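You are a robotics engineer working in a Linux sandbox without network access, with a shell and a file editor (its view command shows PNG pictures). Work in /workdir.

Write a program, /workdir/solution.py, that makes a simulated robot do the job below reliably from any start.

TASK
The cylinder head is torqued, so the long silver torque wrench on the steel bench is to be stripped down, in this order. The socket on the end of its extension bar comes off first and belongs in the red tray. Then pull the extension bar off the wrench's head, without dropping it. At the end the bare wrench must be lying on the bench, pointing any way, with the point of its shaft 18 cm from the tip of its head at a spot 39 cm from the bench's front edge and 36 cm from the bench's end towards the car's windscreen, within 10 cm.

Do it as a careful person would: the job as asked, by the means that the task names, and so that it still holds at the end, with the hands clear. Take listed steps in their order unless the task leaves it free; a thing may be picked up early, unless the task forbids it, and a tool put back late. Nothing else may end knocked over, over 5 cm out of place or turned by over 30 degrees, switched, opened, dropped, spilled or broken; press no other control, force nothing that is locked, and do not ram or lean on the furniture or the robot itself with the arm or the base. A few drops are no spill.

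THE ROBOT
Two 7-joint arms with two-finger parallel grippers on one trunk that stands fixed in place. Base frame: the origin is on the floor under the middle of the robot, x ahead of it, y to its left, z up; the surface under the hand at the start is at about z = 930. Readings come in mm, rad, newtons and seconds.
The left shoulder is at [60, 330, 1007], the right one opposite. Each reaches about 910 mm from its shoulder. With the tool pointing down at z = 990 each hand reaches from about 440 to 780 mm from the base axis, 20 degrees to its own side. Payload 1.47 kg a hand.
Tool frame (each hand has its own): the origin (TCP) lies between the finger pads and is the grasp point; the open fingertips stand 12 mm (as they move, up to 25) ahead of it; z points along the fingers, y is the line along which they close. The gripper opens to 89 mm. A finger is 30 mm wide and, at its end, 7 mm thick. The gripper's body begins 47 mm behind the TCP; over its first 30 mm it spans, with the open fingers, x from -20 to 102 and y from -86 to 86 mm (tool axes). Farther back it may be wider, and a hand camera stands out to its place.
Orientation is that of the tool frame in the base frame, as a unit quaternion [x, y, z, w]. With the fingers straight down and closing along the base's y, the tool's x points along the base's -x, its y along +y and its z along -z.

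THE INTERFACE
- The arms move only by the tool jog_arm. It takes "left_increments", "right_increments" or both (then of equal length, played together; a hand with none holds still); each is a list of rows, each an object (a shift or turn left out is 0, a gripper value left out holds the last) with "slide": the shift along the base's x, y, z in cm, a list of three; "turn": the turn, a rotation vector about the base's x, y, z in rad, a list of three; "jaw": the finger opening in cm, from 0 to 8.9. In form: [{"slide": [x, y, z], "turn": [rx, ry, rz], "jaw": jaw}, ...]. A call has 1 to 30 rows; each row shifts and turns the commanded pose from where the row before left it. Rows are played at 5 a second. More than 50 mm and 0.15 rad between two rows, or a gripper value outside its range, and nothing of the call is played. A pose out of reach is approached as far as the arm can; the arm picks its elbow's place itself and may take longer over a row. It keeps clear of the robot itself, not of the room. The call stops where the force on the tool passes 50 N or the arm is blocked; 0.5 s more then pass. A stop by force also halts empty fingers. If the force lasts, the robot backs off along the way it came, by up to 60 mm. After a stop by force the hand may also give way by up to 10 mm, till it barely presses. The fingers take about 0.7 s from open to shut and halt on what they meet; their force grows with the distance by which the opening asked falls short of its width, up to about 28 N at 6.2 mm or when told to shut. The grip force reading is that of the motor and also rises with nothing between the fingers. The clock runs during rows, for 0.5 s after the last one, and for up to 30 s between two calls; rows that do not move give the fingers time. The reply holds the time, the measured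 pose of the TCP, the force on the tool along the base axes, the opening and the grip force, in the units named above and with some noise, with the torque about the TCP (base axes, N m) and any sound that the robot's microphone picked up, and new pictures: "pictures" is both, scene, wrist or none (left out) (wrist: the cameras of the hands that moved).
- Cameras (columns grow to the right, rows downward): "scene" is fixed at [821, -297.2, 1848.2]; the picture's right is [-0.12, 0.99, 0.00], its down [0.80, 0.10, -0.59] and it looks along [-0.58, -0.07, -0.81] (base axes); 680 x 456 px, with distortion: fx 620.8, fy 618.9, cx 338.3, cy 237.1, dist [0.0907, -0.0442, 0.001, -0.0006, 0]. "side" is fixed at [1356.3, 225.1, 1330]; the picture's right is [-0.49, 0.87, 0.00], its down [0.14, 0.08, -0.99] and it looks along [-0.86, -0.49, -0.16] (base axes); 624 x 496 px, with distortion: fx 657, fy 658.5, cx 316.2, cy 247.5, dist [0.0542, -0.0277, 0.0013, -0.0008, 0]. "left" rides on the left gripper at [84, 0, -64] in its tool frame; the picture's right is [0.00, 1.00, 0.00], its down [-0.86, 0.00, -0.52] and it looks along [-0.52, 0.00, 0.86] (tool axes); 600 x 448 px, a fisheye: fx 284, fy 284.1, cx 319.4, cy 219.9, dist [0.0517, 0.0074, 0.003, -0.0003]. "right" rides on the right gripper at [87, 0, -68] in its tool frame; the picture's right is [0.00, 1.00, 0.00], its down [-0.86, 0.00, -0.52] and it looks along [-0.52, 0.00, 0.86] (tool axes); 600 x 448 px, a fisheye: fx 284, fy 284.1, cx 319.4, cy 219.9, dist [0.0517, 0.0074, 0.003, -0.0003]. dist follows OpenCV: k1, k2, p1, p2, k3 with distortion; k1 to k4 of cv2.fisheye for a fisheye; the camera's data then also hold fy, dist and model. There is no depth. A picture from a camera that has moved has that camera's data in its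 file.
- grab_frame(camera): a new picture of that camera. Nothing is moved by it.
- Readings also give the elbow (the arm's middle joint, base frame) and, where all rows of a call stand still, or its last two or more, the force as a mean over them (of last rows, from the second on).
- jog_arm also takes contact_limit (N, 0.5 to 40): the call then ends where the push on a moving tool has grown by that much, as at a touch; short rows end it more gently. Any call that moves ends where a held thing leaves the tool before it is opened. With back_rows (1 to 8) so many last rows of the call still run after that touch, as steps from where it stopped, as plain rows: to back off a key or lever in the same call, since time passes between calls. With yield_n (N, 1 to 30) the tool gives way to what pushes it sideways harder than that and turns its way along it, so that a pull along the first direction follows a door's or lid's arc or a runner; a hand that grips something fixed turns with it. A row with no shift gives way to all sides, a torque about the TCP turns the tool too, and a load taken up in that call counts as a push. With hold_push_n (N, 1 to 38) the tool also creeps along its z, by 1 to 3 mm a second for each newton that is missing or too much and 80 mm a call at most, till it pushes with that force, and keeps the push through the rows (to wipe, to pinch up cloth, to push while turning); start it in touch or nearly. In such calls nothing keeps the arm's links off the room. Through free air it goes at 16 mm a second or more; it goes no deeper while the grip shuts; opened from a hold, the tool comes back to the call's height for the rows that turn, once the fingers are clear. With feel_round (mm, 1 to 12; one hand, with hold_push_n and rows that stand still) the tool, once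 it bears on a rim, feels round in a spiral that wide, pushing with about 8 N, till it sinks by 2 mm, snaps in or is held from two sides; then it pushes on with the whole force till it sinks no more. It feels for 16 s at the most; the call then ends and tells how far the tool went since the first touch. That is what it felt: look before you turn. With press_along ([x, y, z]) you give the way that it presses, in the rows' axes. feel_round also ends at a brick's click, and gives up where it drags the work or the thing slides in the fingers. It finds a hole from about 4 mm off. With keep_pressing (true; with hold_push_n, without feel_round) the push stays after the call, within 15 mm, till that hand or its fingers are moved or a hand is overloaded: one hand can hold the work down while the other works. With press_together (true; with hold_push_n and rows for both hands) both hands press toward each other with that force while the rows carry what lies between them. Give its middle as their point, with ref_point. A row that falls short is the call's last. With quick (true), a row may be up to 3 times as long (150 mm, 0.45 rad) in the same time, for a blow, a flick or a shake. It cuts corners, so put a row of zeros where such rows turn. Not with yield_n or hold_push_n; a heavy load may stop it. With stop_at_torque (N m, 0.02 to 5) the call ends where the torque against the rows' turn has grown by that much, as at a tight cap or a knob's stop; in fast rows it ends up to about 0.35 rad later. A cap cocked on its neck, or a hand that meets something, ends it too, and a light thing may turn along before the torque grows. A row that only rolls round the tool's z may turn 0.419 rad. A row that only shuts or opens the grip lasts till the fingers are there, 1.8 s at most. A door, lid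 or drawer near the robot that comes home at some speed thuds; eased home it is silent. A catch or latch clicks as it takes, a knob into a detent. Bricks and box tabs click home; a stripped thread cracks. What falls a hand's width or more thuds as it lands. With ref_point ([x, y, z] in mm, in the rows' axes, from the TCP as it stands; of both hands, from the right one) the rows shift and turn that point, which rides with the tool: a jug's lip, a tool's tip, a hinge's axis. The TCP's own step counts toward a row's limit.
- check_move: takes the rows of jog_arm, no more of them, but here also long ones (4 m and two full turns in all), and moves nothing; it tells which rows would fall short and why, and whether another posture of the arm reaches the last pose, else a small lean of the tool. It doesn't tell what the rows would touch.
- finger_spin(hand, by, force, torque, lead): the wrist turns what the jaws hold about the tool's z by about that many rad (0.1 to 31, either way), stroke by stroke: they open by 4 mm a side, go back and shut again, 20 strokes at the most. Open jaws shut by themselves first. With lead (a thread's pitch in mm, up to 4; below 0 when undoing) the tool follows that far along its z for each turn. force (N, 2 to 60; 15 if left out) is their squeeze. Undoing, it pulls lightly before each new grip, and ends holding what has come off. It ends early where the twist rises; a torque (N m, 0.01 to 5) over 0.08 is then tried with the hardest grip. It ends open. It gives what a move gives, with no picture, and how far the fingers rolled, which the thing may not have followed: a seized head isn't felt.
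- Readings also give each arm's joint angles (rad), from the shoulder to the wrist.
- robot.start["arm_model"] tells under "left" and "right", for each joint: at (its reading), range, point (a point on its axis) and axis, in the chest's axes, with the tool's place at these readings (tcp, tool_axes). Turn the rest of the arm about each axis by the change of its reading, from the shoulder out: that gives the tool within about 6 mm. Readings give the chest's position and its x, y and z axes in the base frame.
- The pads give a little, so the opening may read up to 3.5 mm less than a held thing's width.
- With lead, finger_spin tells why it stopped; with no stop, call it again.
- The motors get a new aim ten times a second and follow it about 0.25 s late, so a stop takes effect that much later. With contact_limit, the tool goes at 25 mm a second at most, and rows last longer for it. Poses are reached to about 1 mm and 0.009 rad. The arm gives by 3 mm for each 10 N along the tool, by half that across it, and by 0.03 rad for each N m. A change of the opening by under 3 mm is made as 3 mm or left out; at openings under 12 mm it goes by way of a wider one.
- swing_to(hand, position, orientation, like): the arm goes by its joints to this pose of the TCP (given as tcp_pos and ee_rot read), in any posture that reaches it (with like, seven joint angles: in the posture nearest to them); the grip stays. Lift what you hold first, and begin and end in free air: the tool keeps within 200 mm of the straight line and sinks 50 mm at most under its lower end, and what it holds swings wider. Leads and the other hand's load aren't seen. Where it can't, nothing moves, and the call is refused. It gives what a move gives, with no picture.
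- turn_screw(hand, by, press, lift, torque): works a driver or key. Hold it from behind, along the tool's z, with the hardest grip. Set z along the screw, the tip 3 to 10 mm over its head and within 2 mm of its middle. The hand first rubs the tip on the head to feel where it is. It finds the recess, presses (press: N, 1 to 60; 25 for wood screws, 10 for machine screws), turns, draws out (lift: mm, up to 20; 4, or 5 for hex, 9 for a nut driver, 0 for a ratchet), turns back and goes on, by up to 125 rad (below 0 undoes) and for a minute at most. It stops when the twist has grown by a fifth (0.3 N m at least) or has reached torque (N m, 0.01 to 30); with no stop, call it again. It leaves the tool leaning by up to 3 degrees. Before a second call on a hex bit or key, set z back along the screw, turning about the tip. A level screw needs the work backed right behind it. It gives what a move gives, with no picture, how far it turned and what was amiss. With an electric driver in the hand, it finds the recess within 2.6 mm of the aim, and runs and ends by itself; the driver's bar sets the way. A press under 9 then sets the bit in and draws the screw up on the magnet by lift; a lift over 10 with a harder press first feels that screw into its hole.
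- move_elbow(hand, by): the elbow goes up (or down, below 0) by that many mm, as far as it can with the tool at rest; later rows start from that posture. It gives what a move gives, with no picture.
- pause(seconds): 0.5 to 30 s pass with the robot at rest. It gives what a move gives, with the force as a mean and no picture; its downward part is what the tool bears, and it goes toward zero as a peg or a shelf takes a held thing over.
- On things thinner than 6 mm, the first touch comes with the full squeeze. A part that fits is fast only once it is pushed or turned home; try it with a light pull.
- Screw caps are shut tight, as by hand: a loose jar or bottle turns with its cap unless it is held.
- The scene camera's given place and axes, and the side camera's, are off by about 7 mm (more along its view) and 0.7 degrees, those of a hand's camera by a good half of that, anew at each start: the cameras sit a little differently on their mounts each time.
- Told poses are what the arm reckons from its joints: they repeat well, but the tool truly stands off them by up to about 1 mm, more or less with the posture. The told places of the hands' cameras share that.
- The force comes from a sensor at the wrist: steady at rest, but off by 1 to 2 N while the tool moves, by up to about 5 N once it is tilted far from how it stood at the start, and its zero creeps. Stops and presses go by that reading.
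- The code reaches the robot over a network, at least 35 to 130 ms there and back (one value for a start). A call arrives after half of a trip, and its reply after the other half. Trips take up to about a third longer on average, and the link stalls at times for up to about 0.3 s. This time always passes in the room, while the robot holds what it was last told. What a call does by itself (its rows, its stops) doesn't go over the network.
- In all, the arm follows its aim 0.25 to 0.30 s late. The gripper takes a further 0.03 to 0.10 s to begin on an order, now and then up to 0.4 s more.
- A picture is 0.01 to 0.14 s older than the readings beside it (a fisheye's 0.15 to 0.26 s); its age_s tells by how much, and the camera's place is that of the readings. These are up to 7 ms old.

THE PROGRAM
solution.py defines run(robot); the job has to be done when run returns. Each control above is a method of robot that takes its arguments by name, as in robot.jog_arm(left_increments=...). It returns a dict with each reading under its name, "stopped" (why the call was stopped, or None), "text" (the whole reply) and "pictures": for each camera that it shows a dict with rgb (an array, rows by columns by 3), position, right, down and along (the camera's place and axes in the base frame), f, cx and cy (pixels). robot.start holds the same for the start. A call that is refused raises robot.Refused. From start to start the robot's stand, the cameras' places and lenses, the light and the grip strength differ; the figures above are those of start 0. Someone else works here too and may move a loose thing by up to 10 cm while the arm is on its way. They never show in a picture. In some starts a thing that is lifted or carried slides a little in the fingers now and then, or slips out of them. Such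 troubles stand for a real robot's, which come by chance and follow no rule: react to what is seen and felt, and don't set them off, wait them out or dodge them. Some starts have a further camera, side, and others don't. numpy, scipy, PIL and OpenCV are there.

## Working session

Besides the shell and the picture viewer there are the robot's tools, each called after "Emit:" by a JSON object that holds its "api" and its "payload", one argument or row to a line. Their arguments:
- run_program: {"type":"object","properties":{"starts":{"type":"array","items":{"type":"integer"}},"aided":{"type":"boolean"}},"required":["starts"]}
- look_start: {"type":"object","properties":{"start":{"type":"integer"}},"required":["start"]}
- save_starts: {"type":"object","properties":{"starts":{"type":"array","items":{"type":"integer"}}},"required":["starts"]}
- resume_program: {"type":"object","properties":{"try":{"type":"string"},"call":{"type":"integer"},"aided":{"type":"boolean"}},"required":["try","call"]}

Start 0 reads:
clock: 0.0
left_tcp_pos: [319.5, -22.9, 1202.0]
left_ee_rot: [0.0, 1.0, 0.0, 0.0]
left_force: [0.0, 0.0, 0.0]
left_ft_torque: [0.0, 0.0, 0.0]
left_gripper_width: 88.8
left_gripper_force: 0.0
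left_joint angles: [0.778, -0.031, 0.154, 1.391, 0.005, 1.782, -2.21]
left_elbow: [85.0, 294.0, 1301.0]
right_tcp_pos: [392.1, -524.1, 1230.9]
right_ee_rot: [0.0, 1.0, 0.0, 0.0]
right_force: [0.0, 0.0, 0.0]
right_ft_torque: [0.0, 0.0, 0.0]
right_gripper_width: 88.8
right_gripper_force: 0.0
right_joint angles: [-1.082, -0.19, 0.454, 1.443, 0.087, 1.868, 2.531]
right_elbow: [75.8, -311.2, 1304.1]
chest position: [-0.1, -0.1, 1007.0]
chest axes: [[1.0, 0.0002, 0.0], [-0.0002, 1.0, 0.0], [0.0, 0.0, 1.0]]
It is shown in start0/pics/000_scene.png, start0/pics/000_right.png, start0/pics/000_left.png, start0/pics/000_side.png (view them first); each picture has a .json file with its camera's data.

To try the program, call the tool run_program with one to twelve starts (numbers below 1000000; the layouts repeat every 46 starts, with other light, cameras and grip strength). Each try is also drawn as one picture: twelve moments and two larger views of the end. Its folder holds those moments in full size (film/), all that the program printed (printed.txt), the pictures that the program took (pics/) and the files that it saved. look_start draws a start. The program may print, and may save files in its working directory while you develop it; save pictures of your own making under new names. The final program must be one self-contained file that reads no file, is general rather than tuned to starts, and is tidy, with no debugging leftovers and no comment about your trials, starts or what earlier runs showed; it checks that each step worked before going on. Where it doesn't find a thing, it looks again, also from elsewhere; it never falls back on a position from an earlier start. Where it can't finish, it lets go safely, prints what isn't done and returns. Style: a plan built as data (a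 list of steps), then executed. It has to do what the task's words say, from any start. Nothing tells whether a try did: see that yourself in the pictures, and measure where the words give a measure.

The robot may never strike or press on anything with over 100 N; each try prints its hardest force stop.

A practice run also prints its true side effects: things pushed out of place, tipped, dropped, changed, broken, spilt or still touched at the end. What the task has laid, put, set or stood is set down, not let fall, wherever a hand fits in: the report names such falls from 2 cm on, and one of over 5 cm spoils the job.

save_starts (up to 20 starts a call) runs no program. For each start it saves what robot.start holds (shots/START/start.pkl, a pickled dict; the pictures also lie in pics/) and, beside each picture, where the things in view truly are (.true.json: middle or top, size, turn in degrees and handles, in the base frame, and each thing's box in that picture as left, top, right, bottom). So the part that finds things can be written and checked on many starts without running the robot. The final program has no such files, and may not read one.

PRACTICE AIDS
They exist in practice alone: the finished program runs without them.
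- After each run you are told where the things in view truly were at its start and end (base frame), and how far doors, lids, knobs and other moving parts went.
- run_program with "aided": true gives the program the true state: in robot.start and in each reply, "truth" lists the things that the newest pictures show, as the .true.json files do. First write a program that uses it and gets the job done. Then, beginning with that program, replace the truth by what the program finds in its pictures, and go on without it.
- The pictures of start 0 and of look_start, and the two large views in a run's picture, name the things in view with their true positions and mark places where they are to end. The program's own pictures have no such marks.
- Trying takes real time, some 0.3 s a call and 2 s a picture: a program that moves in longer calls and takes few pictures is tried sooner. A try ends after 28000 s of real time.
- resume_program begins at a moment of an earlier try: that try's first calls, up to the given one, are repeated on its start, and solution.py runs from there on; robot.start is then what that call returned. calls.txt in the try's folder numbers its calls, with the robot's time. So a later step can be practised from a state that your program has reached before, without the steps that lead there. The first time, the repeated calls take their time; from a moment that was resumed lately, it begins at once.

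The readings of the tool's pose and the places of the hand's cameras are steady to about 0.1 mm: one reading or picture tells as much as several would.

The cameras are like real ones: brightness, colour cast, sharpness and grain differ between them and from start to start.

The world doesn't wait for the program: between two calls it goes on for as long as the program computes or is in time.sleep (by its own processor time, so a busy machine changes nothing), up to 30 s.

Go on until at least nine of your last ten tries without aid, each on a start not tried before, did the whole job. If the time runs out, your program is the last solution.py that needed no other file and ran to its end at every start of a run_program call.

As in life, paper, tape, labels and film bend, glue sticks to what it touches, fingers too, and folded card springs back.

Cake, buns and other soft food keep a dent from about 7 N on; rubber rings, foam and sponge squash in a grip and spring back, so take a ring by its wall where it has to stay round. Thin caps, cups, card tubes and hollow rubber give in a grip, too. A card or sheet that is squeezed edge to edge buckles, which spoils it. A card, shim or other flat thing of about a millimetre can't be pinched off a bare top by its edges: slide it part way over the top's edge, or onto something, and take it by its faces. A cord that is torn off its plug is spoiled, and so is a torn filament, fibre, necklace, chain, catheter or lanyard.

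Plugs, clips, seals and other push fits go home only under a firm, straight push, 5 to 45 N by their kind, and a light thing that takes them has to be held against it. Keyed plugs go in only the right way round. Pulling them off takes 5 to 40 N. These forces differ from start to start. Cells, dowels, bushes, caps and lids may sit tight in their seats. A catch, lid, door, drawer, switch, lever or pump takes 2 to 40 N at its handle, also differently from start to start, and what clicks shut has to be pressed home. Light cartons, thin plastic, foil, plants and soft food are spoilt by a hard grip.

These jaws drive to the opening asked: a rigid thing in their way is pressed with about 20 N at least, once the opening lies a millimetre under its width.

```bash
cd /workdir; ls -laR . | head -50; cat start0/pics/*.json; nproc; free -g; python3 -c "import cv2, scipy, numpy, sys; print(cv2.__version__, scipy.__version__, numpy.__version__, sys.version)"; pip list 2>/dev/null
```

```text
.:
total 16
drwxr-xr-x  4 agent agent 4096 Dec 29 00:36 .
drwxr-xr-x 22 root  root  4096 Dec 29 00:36 ..
drwxr-xr-x  2 agent agent 4096 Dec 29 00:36 pics
drwxr-xr-x  3 agent agent 4096 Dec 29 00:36 start0

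./pics:
total 8
drwxr-xr-x 2 agent agent 4096 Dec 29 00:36 .
drwxr-xr-x 4 agent agent 4096 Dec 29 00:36 ..

./start0:
total 12
drwxr-xr-x 3 agent agent 4096 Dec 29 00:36 .
drwxr-xr-x 4 agent agent 4096 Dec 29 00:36 ..
drwxr-xr-x 2 agent agent 4096 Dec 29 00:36 pics

./start0/pics:
total 1552
drwxr-xr-x 2 agent agent   4096 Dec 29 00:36 .
drwxr-xr-x 3 agent agent   4096 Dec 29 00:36 ..
-rw-r--r-- 1 agent agent    270 Jan  1  1970 000_left.json
-rw-r--r-- 1 agent agent 402962 Jan  1  1970 000_left.png
-rw-r--r-- 1 agent agent    271 Jan  1  1970 000_right.json
-rw-r--r-- 1 agent agent 406501 Jan  1  1970 000_right.png
-rw-r--r-- 1 agent agent    274 Jan  1  1970 000_scene.json
-rw-r--r-- 1 agent agent 360043 Jan  1  1970 000_scene.png
-rw-r--r-- 1 agent agent    276 Jan  1  1970 000_side.json
-rw-r--r-- 1 agent agent 388885 Jan  1  1970 000_side.png
{"position": [235.4, -22.4, 1266.2], "right": [-0.0003, 1.0, -0.0006], "down": [0.8548, 0.0005, 0.5189], "along": [0.5189, -0.0004, -0.8548], "f": 284.0, "cx": 319.4, "cy": 219.9, "fy": 284.1, "dist": [0.0517, 0.0074, 0.003, -0.0003], "model": "fisheye", "age_s": 0.188}{"position": [306.1, -524.5, 1298.8], "right": [-0.0004, 1.0, -0.0004], "down": [0.8549, 0.0006, 0.5188], "along": [0.5188, -0.0002, -0.8549], "f": 284.0, "cx": 319.4, "cy": 219.9, "fy": 284.1, "dist": [0.0517, 0.0074, 0.003, -0.0003], "model": "fisheye", "age_s": 0.209}{"position": [821.0, -297.2, 1848.2], "right": [-0.1218, 0.9926, 0.0], "down": [0.8018, 0.0984, -0.5894], "along": [-0.585, -0.0718, -0.8078], "f": 620.8, "cx": 338.3, "cy": 237.1, "fy": 618.9, "dist": [0.0907, -0.0442, 0.001, -0.0006, 0], "model": "radial", "age_s": 0.121}{"position": [1356.3, 225.1, 1330.0], "right": [-0.4916, 0.8708, 0.0], "down": [0.1361, 0.0768, -0.9877], "along": [-0.8601, -0.4856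, -0.1563], "f": 657.0, "cx": 316.2, "cy": 247.5, "fy": 658.5, "dist": [0.0542, -0.0277, 0.0013, -0.0008, 0], "model": "radial", "age_s": 0.067}2
               total        used        free      shared  buff/cache   available
Mem:               3           0           3           0           0           3
Swap:              0           0           0
4.12.0 1.16.1 2.3.5 3.13.15 (main, Aug  5 2026, 12:25:43) [GCC 15.3.0]
```

View /workdir/start0/pics/000_scene.png

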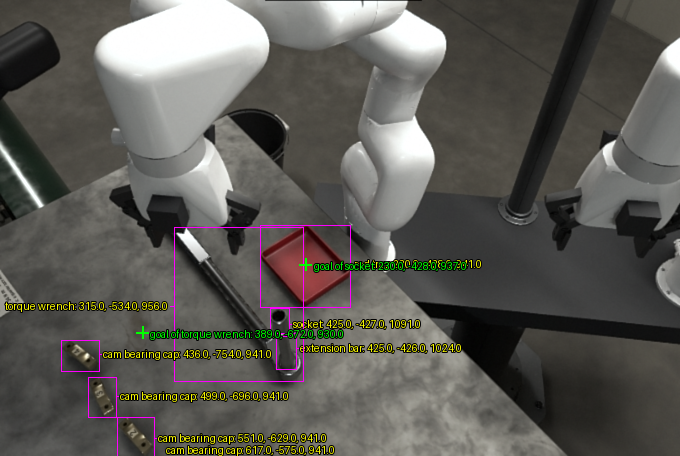

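View /workdir/start0/pics/000_right.png

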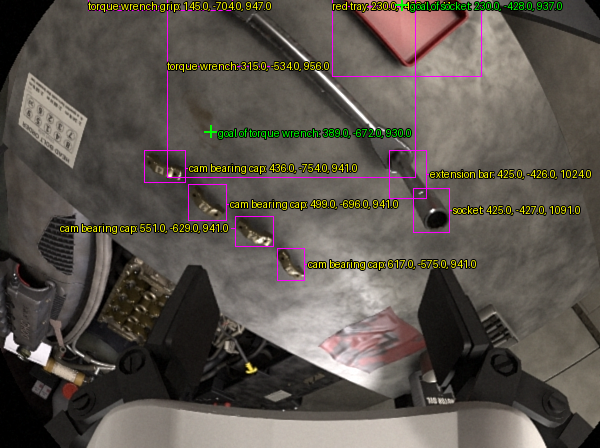

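View /workdir/start0/pics/000_left.png

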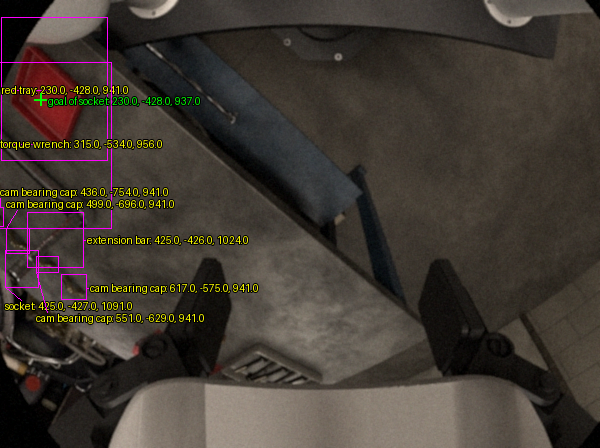

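View /workdir/start0/pics/000_side.png

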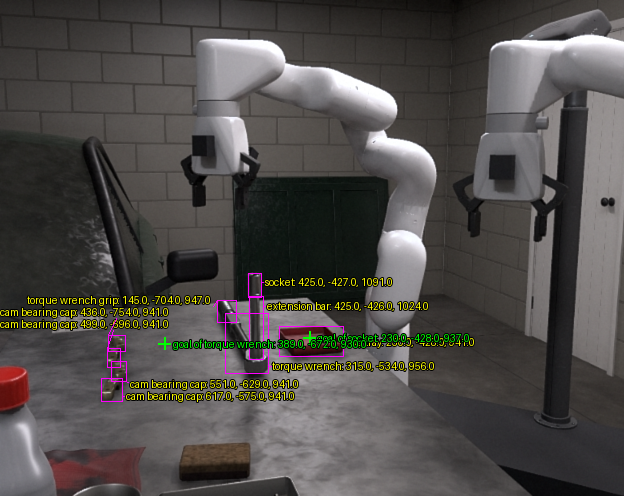

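Emit:
{"api": "save_starts", "payload": {
  "starts": [0,1,2,3,4,5,6,7,8,9,10,11,12,13,14,15,16,17,18,19]
}}

```text
shots/0: start.pkl, pics/000_scene.true.json, pics/000_right.true.json, pics/000_left.true.json, pics/000_side.true.json
shots/1: start.pkl, pics/000_scene.true.json, pics/000_right.true.json, pics/000_left.true.json, pics/000_side.true.json
shots/2: start.pkl, pics/000_scene.true.json, pics/000_right.true.json, pics/000_left.true.json, pics/000_side.true.json
shots/3: start.pkl, pics/000_scene.true.json, pics/000_right.true.json, pics/000_left.true.json, pics/000_side.true.json
shots/4: start.pkl, pics/000_scene.true.json, pics/000_right.true.json, pics/000_left.true.json, pics/000_side.true.json
shots/5: start.pkl, pics/000_scene.true.json, pics/000_right.true.json, pics/000_left.true.json, pics/000_side.true.json
shots/6: start.pkl, pics/000_scene.true.json, pics/000_right.true.json, pics/000_left.true.json, pics/000_side.true.json
shots/7: start.pkl, pics/000_scene.true.json, pics/000_right.true.json, pics/000_left.true.json, pics/000_side.true.json
shots/8: start.pkl, pics/000_scene.true.json, pics/000_right.true.json, pics/000_left.true.json, pics/000_side.true.json
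shots/9: start.pkl, pics/000_scene.true.json, pics/000_right.true.json, pics/000_left.true.json, pics/000_side.true.json
shots/10: start.pkl, pics/000_scene.true.json, pics/000_right.true.json, pics/000_left.true.json, pics/000_side.true.json
shots/11: start.pkl, pics/000_scene.true.json, pics/000_right.true.json, pics/000_left.true.json, pics/000_side.true.json
shots/12: start.pkl, pics/000_scene.true.json, pics/000_right.true.json, pics/000_left.true.json, pics/000_side.true.json
shots/13: start.pkl, pics/000_scene.true.json, pics/000_right.true.json, pics/000_left.true.json, pics/000_side.true.json
shots/14: start.pkl, pics/000_scene.true.json, pics/000_right.true.json, pics/000_left.true.json, pics/000_side.true.json
shots/15: start.pkl, pics/000_scene.true.json, pics/000_right.true.json, pics/000_left.true.json, pics/000_side.true.json
shots/16: start.pkl, pics/000_scene.true.json, pics/000_right.true.json, pics/000_left.true.json, pics/000_side.true.json
shots/17: start.pkl, pics/000_scene.true.json, pics/000_right.true.json, pics/000_left.true.json, pics/000_side.true.json
shots/18: start.pkl, pics/000_scene.true.json, pics/000_right.true.json, pics/000_left.true.json, pics/000_side.true.json
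shots/19: start.pkl, pics/000_scene.true.json, pics/000_right.true.json, pics/000_left.true.json, pics/000_side.true.json
```

```bash
cd /workdir; ls -R shots/0 pics | head -40; cat shots/0/pics/000_scene.true.json; echo; cat shots/0/pics/000_right.true.json; python3 -c "
import pickle
s=pickle.load(open('shots/0/start.pkl','rb'))
for k,v in s.items():
    if k=='pictures':
        for c,p in v.items(): print(c,{a:(b if a!='rgb' else b.shape) for a,b in p.items()})
    else: print(k,':',v)
"
```

```text
pics:

shots/0:
pics
start.pkl

shots/0/pics:
000_left.json
000_left.png
000_left.true.json
000_right.json
000_right.png
000_right.true.json
000_scene.json
000_scene.png
000_scene.true.json
000_side.json
000_side.png
000_side.true.json
{"time_s": 0.0, "things": [{"name": "extension bar", "centre": [425.0, -426.0, 1024.0], "size": [24.0, 24.0, 125.0], "yaw": -135.0, "tilt": 1, "foot_top_z": [961.0, 1086.0], "box": [276, 333, 296, 369]}, {"name": "socket", "centre": [425.0, -427.0, 1091.0], "size": [23.0, 23.0, 38.0], "yaw": -135.0, "tilt": 1, "foot_top_z": [1071.0, 1110.0], "box": [270, 308, 289, 336]}, {"name": "red tray", "centre": [230.0, -428.0, 941.0], "size": [130.0, 105.0, 22.0], "yaw": -135.0, "tilt": 0, "foot_top_z": [930.0, 952.0], "box": [260, 225, 350, 307]}, {"name": "torque wrench", "centre": [315.0, -534.0, 956.0], "size": [351.0, 42.0, 39.0], "yaw": -135.0, "tilt": 1, "foot_top_z": [935.0, 977.0], "box": [174, 227, 303, 381]}, {"name": "steel bench middle", "top": [389.0, -672.0, 930.0], "size": [200.0, 140.0], "yaw": -135.0}, {"name": "cam bearing cap", "centre": [551.0, -629.0, 941.0], "size": [60.0, 16.0, 22.0], "yaw": -126.0, "tilt": 0, "foot_top_z": [930.0, 952.0], "box": [117, 417, 154, 456]}, {"name": "cam bearing cap", "centre": [499.0, -696.0, 941.0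], "size": [60.0, 16.0, 22.0], "yaw": -139.0, "tilt": 0, "foot_top_z": [930.0, 952.0], "box": [88, 377, 116, 417]}, {"name": "cam bearing cap", "centre": [617.0, -575.0, 941.0], "size": [60.0, 16.0, 22.0], "yaw": -149.0, "tilt": 0, "foot_top_z": [930.0, 952.0], "box": [147, 465, 162, 476]}, {"name": "cam bearing cap", "centre": [436.0, -754.0, 941.0], "size": [60.0, 16.0, 22.0], "yaw": -118.0, "tilt": 0, "foot_top_z": [930.0, 952.0], "box": [61, 340, 99, 371]}, {"name": "torque wrench grip", "centre": [145.0, -704.0, 947.0], "handles": [[135.0, -714.0, 947.0]], "moves": "turns", "axis": [0.71, 0.71, 0.01], "pivot": [149.0, -700.0, 947.0], "now": 360.0, "shut_open": [0.0, 2448.0]}]}
{"time_s": 0.0, "things": [{"name": "extension bar", "centre": [425.0, -426.0, 1024.0], "size": [24.0, 24.0, 125.0], "yaw": -135.0, "tilt": 1, "foot_top_z": [961.0, 1086.0], "box": [389, 150, 426, 198]}, {"name": "socket", "centre": [425.0, -427.0, 1091.0], "size": [23.0, 23.0, 38.0], "yaw": -135.0, "tilt": 1, "foot_top_z": [1071.0, 1110.0], "box": [413, 188, 449, 232]}, {"name": "red tray", "centre": [230.0, -428.0, 941.0], "size": [130.0, 105.0, 22.0], "yaw": -135.0, "tilt": 0, "foot_top_z": [930.0, 952.0], "box": [332, -73, 481, 76]}, {"name": "torque wrench", "centre": [315.0, -534.0, 956.0], "size": [351.0, 42.0, 39.0], "yaw": -135.0, "tilt": 1, "foot_top_z": [935.0, 977.0], "box": [167, -41, 415, 177]}, {"name": "steel bench middle", "top": [389.0, -672.0, 930.0], "size": [200.0, 140.0], "yaw": -135.0}, {"name": "cam bearing cap", "centre": [551.0, -629.0, 941.0], "size": [60.0, 16.0, 22.0], "yaw": -126.0, "tilt": 0, "foot_top_z": [930.0, 952.0], "box": [235, 216, 273, 246]}, {"name": "cam bearing cap", "centre": [499.0, -696.0, 941.0], "size": [60.0, 16.0, 22.0], "yaw": -139.0, "tilt":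 0, "foot_top_z": [930.0, 952.0], "box": [188, 184, 226, 220]}, {"name": "cam bearing cap", "centre": [617.0, -575.0, 941.0], "size": [60.0, 16.0, 22.0], "yaw": -149.0, "tilt": 0, "foot_top_z": [930.0, 952.0], "box": [277, 248, 304, 280]}, {"name": "cam bearing cap", "centre": [436.0, -754.0, 941.0], "size": [60.0, 16.0, 22.0], "yaw": -118.0, "tilt": 0, "foot_top_z": [930.0, 952.0], "box": [144, 150, 185, 182]}, {"name": "torque wrench grip", "centre": [145.0, -704.0, 947.0], "handles": [[135.0, -714.0, 947.0]], "moves": "turns", "axis": [0.71, 0.71, 0.01], "pivot": [149.0, -700.0, 947.0], "now": 360.0, "shut_open": [0.0, 2448.0], "box": [88, -111, 232, 10]}]}stopped : None
text : clock: 0.0
left_tcp_pos: [319.5, -22.9, 1202.0]
left_ee_rot: [0.0, 1.0, 0.0, 0.0]
left_force: [0.0, 0.0, 0.0]
left_ft_torque: [0.0, 0.0, 0.0]
left_gripper_width: 88.8
left_gripper_force: 0.0
left_joint angles: [0.778, -0.031, 0.154, 1.391, 0.005, 1.782, -2.21]
left_elbow: [85.0, 294.0, 1301.0]
right_tcp_pos: [392.1, -524.1, 1230.9]
right_ee_rot: [0.0, 1.0, 0.0, 0.0]
right_force: [0.0, 0.0, 0.0]
right_ft_torque: [0.0, 0.0, 0.0]
right_gripper_width: 88.8
right_gripper_force: 0.0
right_joint angles: [-1.082, -0.19, 0.454, 1.443, 0.087, 1.868, 2.531]
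right_elbow: [75.8, -311.2, 1304.1]
chest position: [-0.1, -0.1, 1007.0]
chest axes: [[1.0, 0.0002, 0.0], [-0.0002, 1.0, 0.0], [0.0, 0.0, 1.0]]
clock : 0.0
left_tcp_pos : [319.5, -22.9, 1202.0]
left_ee_rot : [0.0, 1.0, 0.0, 0.0]
left_force : [0.0, 0.0, 0.0]
left_ft_torque : [0.0, 0.0, 0.0]
left_gripper_width : 88.8
left_gripper_force : 0.0
left_joint angles : [0.778, -0.031, 0.154, 1.391, 0.005, 1.782, -2.21]
left_elbow : [85.0, 294.0, 1301.0]
right_tcp_pos : [392.1, -524.1, 1230.9]
right_ee_rot : [0.0, 1.0, 0.0, 0.0]
right_force : [0.0, 0.0, 0.0]
right_ft_torque : [0.0, 0.0, 0.0]
right_gripper_width : 88.8
right_gripper_force : 0.0
right_joint angles : [-1.082, -0.19, 0.454, 1.443, 0.087, 1.868, 2.531]
right_elbow : [75.8, -311.2, 1304.1]
chest position : [-0.1, -0.1, 1007.0]
chest axes : [[1.0, 0.0002, 0.0], [-0.0002, 1.0, 0.0], [0.0, 0.0, 1.0]]
scene {'position': array([ 821. , -297.2, 1848.2]), 'right': array([-0.1218,  0.9926,  0.    ]), 'down': array([ 0.8018,  0.0984, -0.5894]), 'along': array([-0.585 , -0.0718, -0.8078]), 'f': 620.8, 'cx': 338.3, 'cy': 237.1, 'fy': 618.9, 'dist': array([ 0.0907, -0.0442,  0.001 , -0.0006,  0.    ]), 'model': 'radial', 'age_s': 0.121, 'rgb': (456, 680, 3)}
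right {'position': array([ 306.1, -524.5, 1298.8]), 'right': array([-4.e-04,  1.e+00, -4.e-04]), 'down': array([8.549e-01, 6.000e-04, 5.188e-01]), 'along': array([ 5.188e-01, -2.000e-04, -8.549e-01]), 'f': 284.0, 'cx': 319.4, 'cy': 219.9, 'fy': 284.1, 'dist': array([ 0.0517,  0.0074,  0.003 , -0.0003]), 'model': 'fisheye', 'age_s': 0.209, 'rgb': (448, 600, 3)}
left {'position': array([ 235.4,  -22.4, 1266.2]), 'right': array([-3.e-04,  1.e+00, -6.e-04]), 'down': array([8.548e-01, 5.000e-04, 5.189e-01]), 'along': array([ 5.189e-01, -4.000e-04, -8.548e-01]), 'f': 284.0, 'cx': 319.4, 'cy': 219.9, 'fy': 284.1, 'dist': array([ 0.0517,  0.0074,  0.003 , -0.0003]), 'model': 'fisheye', 'age_s': 0.188, 'rgb': (448, 600, 3)}
side {'position': array([1356.3,  225.1, 1330. ]), 'right': array([-0.4916,  0.8708,  0.    ]), 'down': array([ 0.1361,  0.0768, -0.9877]), 'along': array([-0.8601, -0.4856, -0.1563]), 'f': 657.0, 'cx': 316.2, 'cy': 247.5, 'fy': 658.5, 'dist': array([ 0.0542, -0.0277,  0.0013, -0.0008,  0.    ]), 'model': 'radial', 'age_s': 0.067, 'rgb': (496, 624, 3)}
arm_model : {'left': {'at': [0.77789, -0.03176, 0.15394, 1.3919, 0.00489, 1.78111, -2.20889], 'range': [[-3.05433, 3.05433], [-2.02458, 2.05949], [-3.05433, 3.05433], [-0.05236, 3.15905], [-3.05433, 3.05433], [-1.65806, 3.10669], [-3.05433, 3.05433]], 'point': [[60.0, 330.0, 0.0], [60.0, 330.0, 0.0], [53.4, 336.5, 292.9], [84.7, 294.4, 294.5], [274.2, 38.1, 441.8], [274.2, 38.1, 441.8], [319.5, -22.9, 344.8]], 'axis': [[0.0, 0.0, -1.0], [0.7018, 0.7124, 0.0], [0.0226, -0.0223, -0.9995], [0.8026, 0.5965, 0.0049], [-0.5825, 0.7855, -0.2088], [0.8032, 0.5957, 0.0], [0.0, -0.0001, 1.0]], 'slides': [False, False, False, False, False, False, False], 'tcp': [319.5, -22.9, 195.0], 'tool_axes': [[-1.0, 0.0, 0.0], [0.0, 1.0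, 0.0001], [0.0, 0.0001, -1.0]]}, 'right': {'at': [-1.08245, -0.18937, 0.45361, 1.44356, 0.08674, 1.86785, 2.53073], 'range': [[-3.05433, 3.05433], [-2.02458, 2.05949], [-3.05433, 3.05433], [-0.05236, 3.15905], [-3.05433, 3.05433], [-1.65806, 3.10669], [-3.05433, 3.05433]], 'point': [[60.0, -330.0, 0.0], [60.0, -330.0, 0.0], [34.1, -281.3, 287.8], [76.2, -311.4, 296.6], [329.8, -480.8, 470.7], [329.8, -480.8, 470.7], [392.1, -524.3, 373.7]], 'axis': [[0.0, 0.0, 1.0], [0.8831, 0.4692, 0.0], [-0.0883, 0.1663, 0.9821], [0.5919, 0.8017, -0.0825], [0.7834, -0.5483, 0.2925], [0.5733, 0.8193, 0.0003], [0.0, 0.0004, -1.0]], 'slides': [False, False, False, False, False, False, False], 'tcp': [392.1, -524.3, 223.9], 'tool_axes': [[-1.0, -0.0002, 0.0], [-0.0002, 1.0, 0.0004], [0.0, 0.0004, -1.0]]}}
```

Emit:
{"api": "save_starts", "payload": {
  "starts": [20,21,22,23,24,25,26,27,28,29,30,31,32,33]
}}

```text
shots/20: start.pkl, pics/000_scene.true.json, pics/000_right.true.json, pics/000_left.true.json, pics/000_side.true.json
shots/21: start.pkl, pics/000_scene.true.json, pics/000_right.true.json, pics/000_left.true.json, pics/000_side.true.json
shots/22: start.pkl, pics/000_scene.true.json, pics/000_right.true.json, pics/000_left.true.json, pics/000_side.true.json
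shots/23: start.pkl, pics/000_scene.true.json, pics/000_right.true.json, pics/000_left.true.json, pics/000_side.true.json
shots/24: start.pkl, pics/000_scene.true.json, pics/000_right.true.json, pics/000_left.true.json, pics/000_side.true.json
shots/25: start.pkl, pics/000_scene.true.json, pics/000_right.true.json, pics/000_left.true.json, pics/000_side.true.json
shots/26: start.pkl, pics/000_scene.true.json, pics/000_right.true.json, pics/000_left.true.json, pics/000_side.true.json
shots/27: start.pkl, pics/000_scene.true.json, pics/000_right.true.json, pics/000_left.true.json, pics/000_side.true.json
shots/28: start.pkl, pics/000_scene.true.json, pics/000_right.true.json, pics/000_left.true.json, pics/000_side.true.json
shots/29: start.pkl, pics/000_scene.true.json, pics/000_right.true.json, pics/000_left.true.json, pics/000_side.true.json
shots/30: start.pkl, pics/000_scene.true.json, pics/000_right.true.json, pics/000_left.true.json, pics/000_side.true.json
shots/31: start.pkl, pics/000_scene.true.json, pics/000_right.true.json, pics/000_left.true.json, pics/000_side.true.json
shots/32: start.pkl, pics/000_scene.true.json, pics/000_right.true.json, pics/000_left.true.json, pics/000_side.true.json
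shots/33: start.pkl, pics/000_scene.true.json, pics/000_right.true.json, pics/000_left.true.json, pics/000_side.true.json
```

```bash
cd /workdir; cat > summ.py <<'E'
import pickle, json, glob, numpy as np, os
for i in range(46):
    if not os.path.exists(f'shots/{i}'): continue
    s=pickle.load(open(f'shots/{i}/start.pkl','rb'))
    T={}
    for f in glob.glob(f'shots/{i}/pics/*.true.json'):
        for t in json.load(open(f))['things']:
            T.setdefault(t['name'],t)
    g=lambda n,k='centre': T[n][k] if n in T else None
    print(i, 'L',s['left_tcp_pos'],'R',s['right_tcp_pos'],list(s['pictures']), 'scene',s['pictures']['scene']['position'])
    print('    sock',g('socket'),g('socket','size'),'ext',g('extension bar','size'),'wr',g('torque wrench'),g('torque wrench','yaw'),g('torque wrench','size'),'tray',g('red tray'),g('red tray','yaw'),g('red tray','size'),'goal',g('steel bench middle','top'),g('steel bench middle','yaw'), set(T)-{'socket','extension bar','torque wrench','red tray','steel bench middle','cam bearing cap','torque wrench grip'})
E
python3 summ.py
cat > mont.py <<'E'
import sys, cv2, numpy as np
def mont(ims, cols, scale=1.0, labels=None):
    ims=[cv2.resize(i,None,fx=scale,fy=scale,interpolation=cv2.INTER_AREA if scale<1 else cv2.INTER_CUBIC) for i in ims]
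    h=max(i.shape[0] for i in ims); w=max(i.shape[1] for i in ims)
    rows=(len(ims)+cols-1)//cols
    out=np.zeros((rows*h,cols*w,3),np.uint8)
    for k,i in enumerate(ims):
        i=i.copy()
        if labels: cv2.putText(i,str(labels[k]),(4,16),0,0.55,(0,255,255),2)
        out[k//cols*h:k//cols*h+i.shape[0],k%cols*w:k%cols*w+i.shape[1]]=i
    return out
E
python3 -c "
from mont import *
import pickle
for cam in ['scene','right']:
  ims=[pickle.load(open(f'shots/{i}/start.pkl','rb'))['pictures'][cam]['rgb'][:,:,::-1] for i in range(12)]
  cv2.imwrite(f'm_{cam}.png',mont(ims,3,0.85,list(range(12))))
"
```

```text
0 L [319.5, -22.9, 1202.0] R [392.1, -524.1, 1230.9] ['scene', 'right', 'left', 'side'] scene [ 821.  -297.2 1848.2]
    sock [425.0, -427.0, 1091.0] [23.0, 23.0, 38.0] ext [24.0, 24.0, 125.0] wr [315.0, -534.0, 956.0] -135.0 [351.0, 42.0, 39.0] tray [230.0, -428.0, 941.0] -135.0 [130.0, 105.0, 22.0] goal [389.0, -672.0, 930.0] -135.0 set()
1 L [261.5, 291.4, 1233.5] R [327.1, -330.3, 1233.9] ['scene', 'right', 'left', 'side'] scene [ 963.1 -817.3 1777.7]
    sock [356.0, 496.0, 1091.0] [23.0, 23.0, 38.0] ext [24.0, 24.0, 125.0] wr [463.0, 386.0, 956.0] -45.0 [351.0, 42.0, 39.0] tray [357.0, 302.0, 941.0] -46.0 [130.0, 105.0, 22.0] goal [601.0, 460.0, 930.0] -45.0 set()
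2 L [369.3, 131.6, 1250.2] R [346.4, -182.2, 1261.1] ['scene', 'right', 'left', 'side'] scene [1018.   252.  1733.3]
    sock [602.0, 49.0, 1091.0] [23.0, 23.0, 38.0] ext [24.0, 24.0, 125.0] wr [600.0, -105.0, 956.0] -90.0 [351.0, 42.0, 39.0] tray [465.0, -90.0, 941.0] -90.0 [130.0, 105.0, 22.0] goal [750.0, -150.0, 930.0] -90.0 set()
3 L [315.1, -57.0, 1202.0] R [262.0, -290.8, 1301.1] ['scene', 'right', 'left', 'side'] scene [ 797.3   22.3 1707.3]
    sock [425.0, -427.0, 1091.0] [23.0, 23.0, 38.0] ext [24.0, 24.0, 125.0] wr [315.0, -534.0, 956.0] -135.0 [351.0, 42.0, 39.0] tray [230.0, -428.0, 941.0] -135.0 [130.0, 105.0, 22.0] goal [389.0, -672.0, 930.0] -135.0 set()
4 L [254.8, 297.1, 1260.6] R [433.7, -329.8, 1229.1] ['scene', 'right', 'left', 'side'] scene [ 960.4  467.  1885.9]
    sock [356.0, 496.0, 1091.0] [23.0, 23.0, 38.0] ext [24.0, 24.0, 125.0] wr [463.0, 386.0, 956.0] -45.0 [351.0, 42.0, 39.0] tray [358.0, 302.0, 941.0] -46.0 [130.0, 105.0, 22.0] goal [601.0, 460.0, 930.0] -45.0 set()
5 L [294.5, 127.8, 1291.7] R [361.2, -150.7, 1240.6] ['scene', 'right', 'left', 'side'] scene [ 718.6  444.1 1769. ]
    sock [602.0, 49.0, 1091.0] [23.0, 23.0, 38.0] ext [24.0, 24.0, 125.0] wr [600.0, -105.0, 956.0] -90.0 [351.0, 42.0, 39.0] tray [465.0, -90.0, 941.0] -90.0 [130.0, 105.0, 22.0] goal [750.0, -150.0, 930.0] -90.0 set()
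6 L [318.6, -31.4, 1202.0] R [261.1, -291.3, 1297.8] ['scene', 'right', 'left', 'side'] scene [1002.4  -55.3 1554.5]
    sock [425.0, -427.0, 1091.0] [23.0, 23.0, 38.0] ext [24.0, 24.0, 125.0] wr [315.0, -534.0, 956.0] -135.0 [351.0, 42.0, 39.0] tray [230.0, -428.0, 941.0] -135.0 [130.0, 105.0, 22.0] goal [389.0, -672.0, 930.0] -135.0 set()
7 L [263.8, 379.8, 1269.4] R [327.1, -330.2, 1229.5] ['scene', 'right', 'left', 'side'] scene [ 800.1  779.3 1756. ]
    sock [356.0, 496.0, 1091.0] [23.0, 23.0, 38.0] ext [24.0, 24.0, 125.0] wr [463.0, 386.0, 956.0] -45.0 [351.0, 42.0, 39.0] tray [355.0, 306.0, 941.0] -47.0 [130.0, 105.0, 22.0] goal [601.0, 460.0, 930.0] -45.0 set()
8 L [378.0, 102.6, 1202.2] R [269.2, -173.7, 1318.5] ['scene', 'right', 'left', 'side'] scene [1056.2  387.1 1569.8]
    sock [602.0, 49.0, 1091.0] [23.0, 23.0, 38.0] ext [24.0, 24.0, 125.0] wr [600.0, -105.0, 956.0] -90.0 [351.0, 42.0, 39.0] tray [465.0, -90.0, 941.0] -90.0 [130.0, 105.0, 22.0] goal [750.0, -150.0, 930.0] -90.0 set()
9 L [319.5, -25.9, 1233.9] R [221.6, -230.3, 1327.1] ['scene', 'right', 'left', 'side'] scene [-102.1 -921.4 1704.8]
    sock [425.0, -427.0, 1091.0] [23.0, 23.0, 38.0] ext [24.0, 24.0, 125.0] wr [315.0, -534.0, 956.0] -135.0 [351.0, 42.0, 39.0] tray [230.0, -428.0, 941.0] -135.0 [130.0, 105.0, 22.0] goal [389.0, -672.0, 930.0] -135.0 set()
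10 L [409.6, 470.7, 1231.8] R [433.9, -329.5, 1229.3] ['scene', 'right', 'left', 'side'] scene [ 788.8 -513.9 1709.6]
    sock [356.0, 496.0, 1091.0] [23.0, 23.0, 38.0] ext [24.0, 24.0, 125.0] wr [463.0, 386.0, 956.0] -45.0 [351.0, 42.0, 39.0] tray [356.0, 305.0, 941.0] -47.0 [130.0, 105.0, 22.0] goal [601.0, 460.0, 930.0] -45.0 set()
11 L [294.3, 126.3, 1289.1] R [273.6, -166.6, 1306.8] ['scene', 'right', 'left', 'side'] scene [1056.4 -421.8 1686.5]
    sock [602.0, 49.0, 1091.0] [23.0, 23.0, 38.0] ext [24.0, 24.0, 125.0] wr [600.0, -105.0, 956.0] -90.0 [351.0, 42.0, 39.0] tray [465.0, -90.0, 941.0] -90.0 [130.0, 105.0, 22.0] goal [750.0, -150.0, 930.0] -90.0 set()
12 L [316.5, -50.9, 1201.7] R [331.4, -421.3, 1271.1] ['scene', 'right', 'left', 'side'] scene [-137.1 -986.4 1612.6]
    sock [425.0, -427.0, 1091.0] [23.0, 23.0, 38.0] ext [24.0, 24.0, 125.0] wr [315.0, -534.0, 956.0] -135.0 [351.0, 42.0, 39.0] tray [230.0, -428.0, 941.0] -135.0 [130.0, 105.0, 22.0] goal [389.0, -672.0, 930.0] -135.0 set()
13 L [340.1, 473.0, 1271.8] R [326.9, -330.0, 1229.3] ['scene', 'right', 'left', 'side'] scene [ 739.9 -599.1 1599.1]
    sock [356.0, 496.0, 1091.0] [23.0, 23.0, 38.0] ext [24.0, 24.0, 125.0] wr [463.0, 386.0, 956.0] -45.0 [351.0, 42.0, 39.0] tray [356.0, 305.0, 941.0] -47.0 [130.0, 105.0, 22.0] goal [601.0, 460.0, 930.0] -45.0 set()
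14 L [367.9, 133.9, 1249.9] R [356.4, -161.4, 1246.6] ['scene', 'right', 'left', 'side'] scene [1193.8  320.5 2039.5]
    sock [602.0, 49.0, 1091.0] [23.0, 23.0, 38.0] ext [24.0, 24.0, 125.0] wr [600.0, -105.0, 956.0] -90.0 [351.0, 42.0, 39.0] tray [465.0, -90.0, 941.0] -90.0 [130.0, 105.0, 22.0] goal [750.0, -150.0, 930.0] -90.0 set()
15 L [318.7, -29.8, 1202.2] R [337.5, -466.0, 1255.0] ['scene', 'right', 'left', 'side'] scene [1284.1   -7.9 1778.1]
    sock [425.0, -427.0, 1091.0] [23.0, 23.0, 38.0] ext [24.0, 24.0, 125.0] wr [315.0, -534.0, 956.0] -135.0 [351.0, 42.0, 39.0] tray [230.0, -428.0, 941.0] -135.0 [130.0, 105.0, 22.0] goal [389.0, -672.0, 930.0] -135.0 set()
16 L [357.3, 482.4, 1258.6] R [327.0, -330.0, 1229.4] ['scene', 'right', 'left', 'side'] scene [1111.4   33.9 1769.5]
    sock [356.0, 496.0, 1091.0] [23.0, 23.0, 38.0] ext [24.0, 24.0, 125.0] wr [463.0, 386.0, 956.0] -45.0 [351.0, 42.0, 39.0] tray [356.0, 305.0, 941.0] -47.0 [130.0, 105.0, 22.0] goal [601.0, 460.0, 930.0] -45.0 set()
17 L [303.7, 103.5, 1277.2] R [289.2, -138.7, 1289.8] ['scene', 'right', 'left', 'side'] scene [ 623.7 -764.4 1622.2]
    sock [602.0, 49.0, 1091.0] [23.0, 23.0, 38.0] ext [24.0, 24.0, 125.0] wr [600.0, -105.0, 956.0] -90.0 [351.0, 42.0, 39.0] tray [465.0, -90.0, 941.0] -90.0 [130.0, 105.0, 22.0] goal [750.0, -150.0, 930.0] -90.0 set()
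18 L [319.9, -21.6, 1201.8] R [258.5, -293.8, 1301.5] ['scene', 'right', 'left', 'side'] scene [ 781.  -983.8 1615.1]
    sock [425.0, -427.0, 1091.0] [23.0, 23.0, 38.0] ext [24.0, 24.0, 125.0] wr [315.0, -534.0, 956.0] -135.0 [351.0, 42.0, 39.0] tray [230.0, -428.0, 941.0] -135.0 [130.0, 105.0, 22.0] goal [389.0, -672.0, 930.0] -135.0 set()
19 L [260.7, 293.4, 1294.6] R [326.7, -329.9, 1229.0] ['scene', 'right', 'left', 'side'] scene [1141.7  -22.7 1718.6]
    sock [356.0, 496.0, 1091.0] [23.0, 23.0, 38.0] ext [24.0, 24.0, 125.0] wr [463.0, 386.0, 956.0] -45.0 [351.0, 42.0, 39.0] tray [358.0, 302.0, 941.0] -46.0 [130.0, 105.0, 22.0] goal [601.0, 460.0, 930.0] -45.0 set()
20 L [368.0, 134.5, 1202.4] R [340.4, -194.0, 1261.5] ['scene', 'right', 'left', 'side'] scene [ 997.7 -618.7 1569. ]
    sock [602.0, 49.0, 1091.0] [23.0, 23.0, 38.0] ext [24.0, 24.0, 125.0] wr [600.0, -105.0, 956.0] -90.0 [351.0, 42.0, 39.0] tray [465.0, -90.0, 941.0] -90.0 [130.0, 105.0, 22.0] goal [750.0, -150.0, 930.0] -90.0 set()
21 L [317.7, -43.0, 1202.0] R [235.5, -312.5, 1292.4] ['scene', 'right', 'left', 'side'] scene [ 840.8 -251.  1814.1]
    sock [425.0, -427.0, 1091.0] [23.0, 23.0, 38.0] ext [24.0, 24.0, 125.0] wr [315.0, -534.0, 956.0] -135.0 [351.0, 42.0, 39.0] tray [230.0, -428.0, 941.0] -135.0 [130.0, 105.0, 22.0] goal [389.0, -672.0, 930.0] -135.0 set()
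22 L [225.6, 320.3, 1317.2] R [327.1, -330.0, 1229.5] ['scene', 'right', 'left', 'side'] scene [1025.6  344.6 1843.4]
    sock [356.0, 496.0, 1091.0] [23.0, 23.0, 38.0] ext [24.0, 24.0, 125.0] wr [463.0, 386.0, 956.0] -45.0 [351.0, 42.0, 39.0] tray [358.0, 302.0, 941.0] -45.0 [130.0, 105.0, 22.0] goal [601.0, 460.0, 930.0] -45.0 set()
23 L [292.1, 131.7, 1284.4] R [333.2, -205.9, 1238.6] ['scene', 'right', 'left', 'side'] scene [ 984.1  131.4 1809.4]
    sock [602.0, 49.0, 1091.0] [23.0, 23.0, 38.0] ext [24.0, 24.0, 125.0] wr [600.0, -105.0, 956.0] -90.0 [351.0, 42.0, 39.0] tray [465.0, -90.0, 941.0] -90.0 [130.0, 105.0, 22.0] goal [750.0, -150.0, 930.0] -90.0 set()
24 L [318.7, -32.6, 1238.5] R [268.9, -284.5, 1250.9] ['scene', 'right', 'left', 'side'] scene [ 873.1  108.5 1570.9]
    sock [425.0, -427.0, 1091.0] [23.0, 23.0, 38.0] ext [24.0, 24.0, 125.0] wr [315.0, -534.0, 956.0] -135.0 [351.0, 42.0, 39.0] tray [230.0, -428.0, 941.0] -135.0 [130.0, 105.0, 22.0] goal [389.0, -672.0, 930.0] -135.0 set()
25 L [281.9, 367.0, 1262.4] R [327.1, -329.8, 1229.9] ['scene', 'right', 'left', 'side'] scene [1082.3 -208.8 2188. ]
    sock [356.0, 496.0, 1091.0] [23.0, 23.0, 38.0] ext [24.0, 24.0, 125.0] wr [463.0, 386.0, 956.0] -45.0 [351.0, 42.0, 39.0] tray [355.0, 305.0, 941.0] -47.0 [130.0, 105.0, 22.0] goal [601.0, 460.0, 930.0] -45.0 set()
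26 L [301.0, 107.8, 1302.6] R [345.6, -183.5, 1222.8] ['scene', 'right', 'left', 'side'] scene [ 907.1  431.4 1670.9]
    sock [602.0, 49.0, 1091.0] [23.0, 23.0, 38.0] ext [24.0, 24.0, 125.0] wr [600.0, -105.0, 956.0] -90.0 [351.0, 42.0, 39.0] tray [465.0, -90.0, 941.0] -90.0 [130.0, 105.0, 22.0] goal [750.0, -150.0, 930.0] -90.0 set()
27 L [317.9, -41.8, 1202.3] R [257.1, -296.2, 1274.6] ['scene', 'right', 'left', 'side'] scene [ 640.7 -910.6 1776.7]
    sock [425.0, -427.0, 1091.0] [23.0, 23.0, 38.0] ext [24.0, 24.0, 125.0] wr [315.0, -534.0, 956.0] -135.0 [351.0, 42.0, 39.0] tray [230.0, -428.0, 941.0] -135.0 [130.0, 105.0, 22.0] goal [389.0, -672.0, 930.0] -135.0 set()
28 L [205.7, 245.5, 1325.6] R [327.1, -330.3, 1229.6] ['scene', 'right', 'left', 'side'] scene [ 866.9  487.4 1910. ]
    sock [356.0, 496.0, 1091.0] [23.0, 23.0, 38.0] ext [24.0, 24.0, 125.0] wr [463.0, 386.0, 956.0] -45.0 [351.0, 42.0, 39.0] tray [358.0, 302.0, 941.0] -45.0 [130.0, 105.0, 22.0] goal [601.0, 460.0, 930.0] -45.0 set()
29 L [289.3, 513.4, 1269.7] R [338.6, -196.3, 1224.4] ['scene', 'right', 'left', 'side'] scene [1132.8  304.3 1845. ]
    sock [602.0, 49.0, 1091.0] [23.0, 23.0, 38.0] ext [24.0, 24.0, 125.0] wr [600.0, -105.0, 956.0] -90.0 [351.0, 42.0, 39.0] tray [465.0, -90.0, 941.0] -90.0 [130.0, 105.0, 22.0] goal [750.0, -150.0, 930.0] -90.0 set()
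30 L [273.7, 373.4, 1303.1] R [434.2, -329.7, 1229.8] ['scene', 'right', 'left', 'side'] scene [1228.7 -114.9 1620.7]
    sock [356.0, 496.0, 1091.0] [23.0, 23.0, 38.0] ext [24.0, 24.0, 125.0] wr [463.0, 386.0, 956.0] -45.0 [351.0, 42.0, 39.0] tray [356.0, 305.0, 941.0] -47.0 [130.0, 105.0, 22.0] goal [601.0, 460.0, 930.0] -45.0 set()
31 L [357.0, 161.2, 1228.9] R [353.2, -169.4, 1251.3] ['scene', 'right', 'left', 'side'] scene [ 710.8 -566.  1792.6]
    sock [602.0, 49.0, 1091.0] [23.0, 23.0, 38.0] ext [24.0, 24.0, 125.0] wr [600.0, -105.0, 956.0] -90.0 [351.0, 42.0, 39.0] tray [465.0, -90.0, 941.0] -90.0 [130.0, 105.0, 22.0] goal [750.0, -150.0, 930.0] -90.0 set()
32 L [296.1, 120.9, 1308.6] R [349.5, -174.9, 1201.9] ['scene', 'right', 'left', 'side'] scene [ 787.8  483.  1702.3]
    sock [602.0, 49.0, 1091.0] [23.0, 23.0, 38.0] ext [24.0, 24.0, 125.0] wr [600.0, -105.0, 956.0] -90.0 [351.0, 42.0, 39.0] tray [465.0, -90.0, 941.0] -90.0 [130.0, 105.0, 22.0] goal [750.0, -150.0, 930.0] -90.0 set()
33 L [288.8, 513.5, 1262.6] R [329.4, -212.1, 1227.5] ['scene', 'right', 'left', 'side'] scene [1023.2  759.9 1633.8]
    sock [602.0, 49.0, 1091.0] [23.0, 23.0, 38.0] ext [24.0, 24.0, 125.0] wr [600.0, -105.0, 956.0] -90.0 [351.0, 42.0, 39.0] tray [465.0, -90.0, 941.0] -90.0 [130.0, 105.0, 22.0] goal [750.0, -150.0, 930.0] -90.0 set()
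```

View /workdir/m_scene.png

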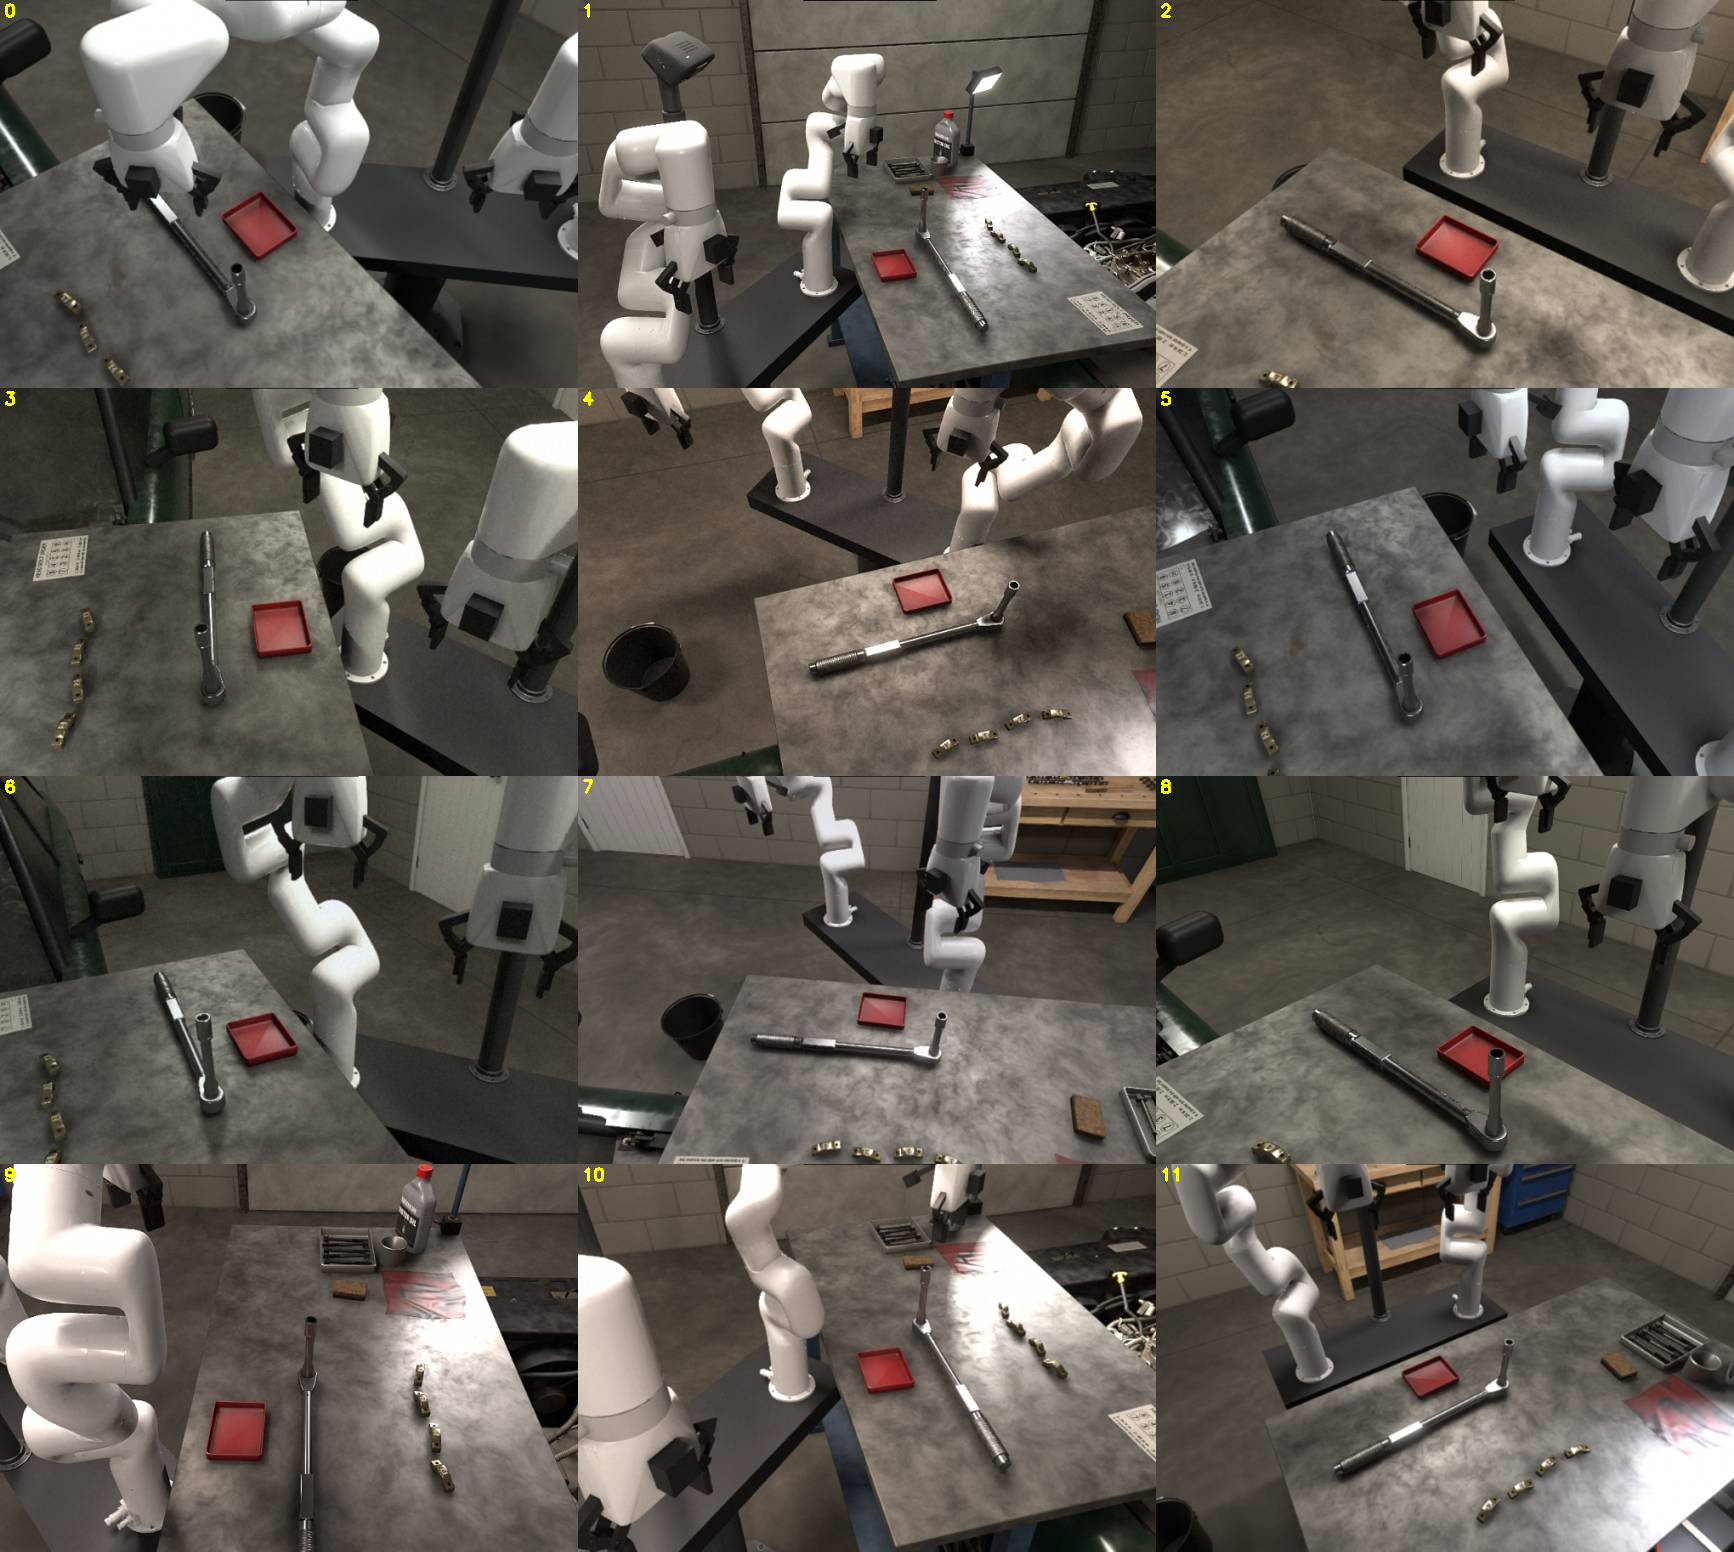

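```bash
cd /workdir; python3 -c "
from mont import *
import pickle
P=lambda i,c: pickle.load(open(f'shots/{i}/start.pkl','rb'))['pictures'][c]['rgb'][:,:,::-1]
ims=[P(i,c) for i in (0,1,2,10) for c in ('left','right','side')]
cv2.imwrite('m_w.png',mont(ims,3,0.9))
ims=[P(8,'scene')[240:456,160:460],P(2,'scene')[220:436,130:430],P(0,'right')[40:256,200:500],P(7,'scene')[200:416,180:480]]
cv2.imwrite('m_z.png',mont(ims,2,3))
"
```

```text
(no output)
```

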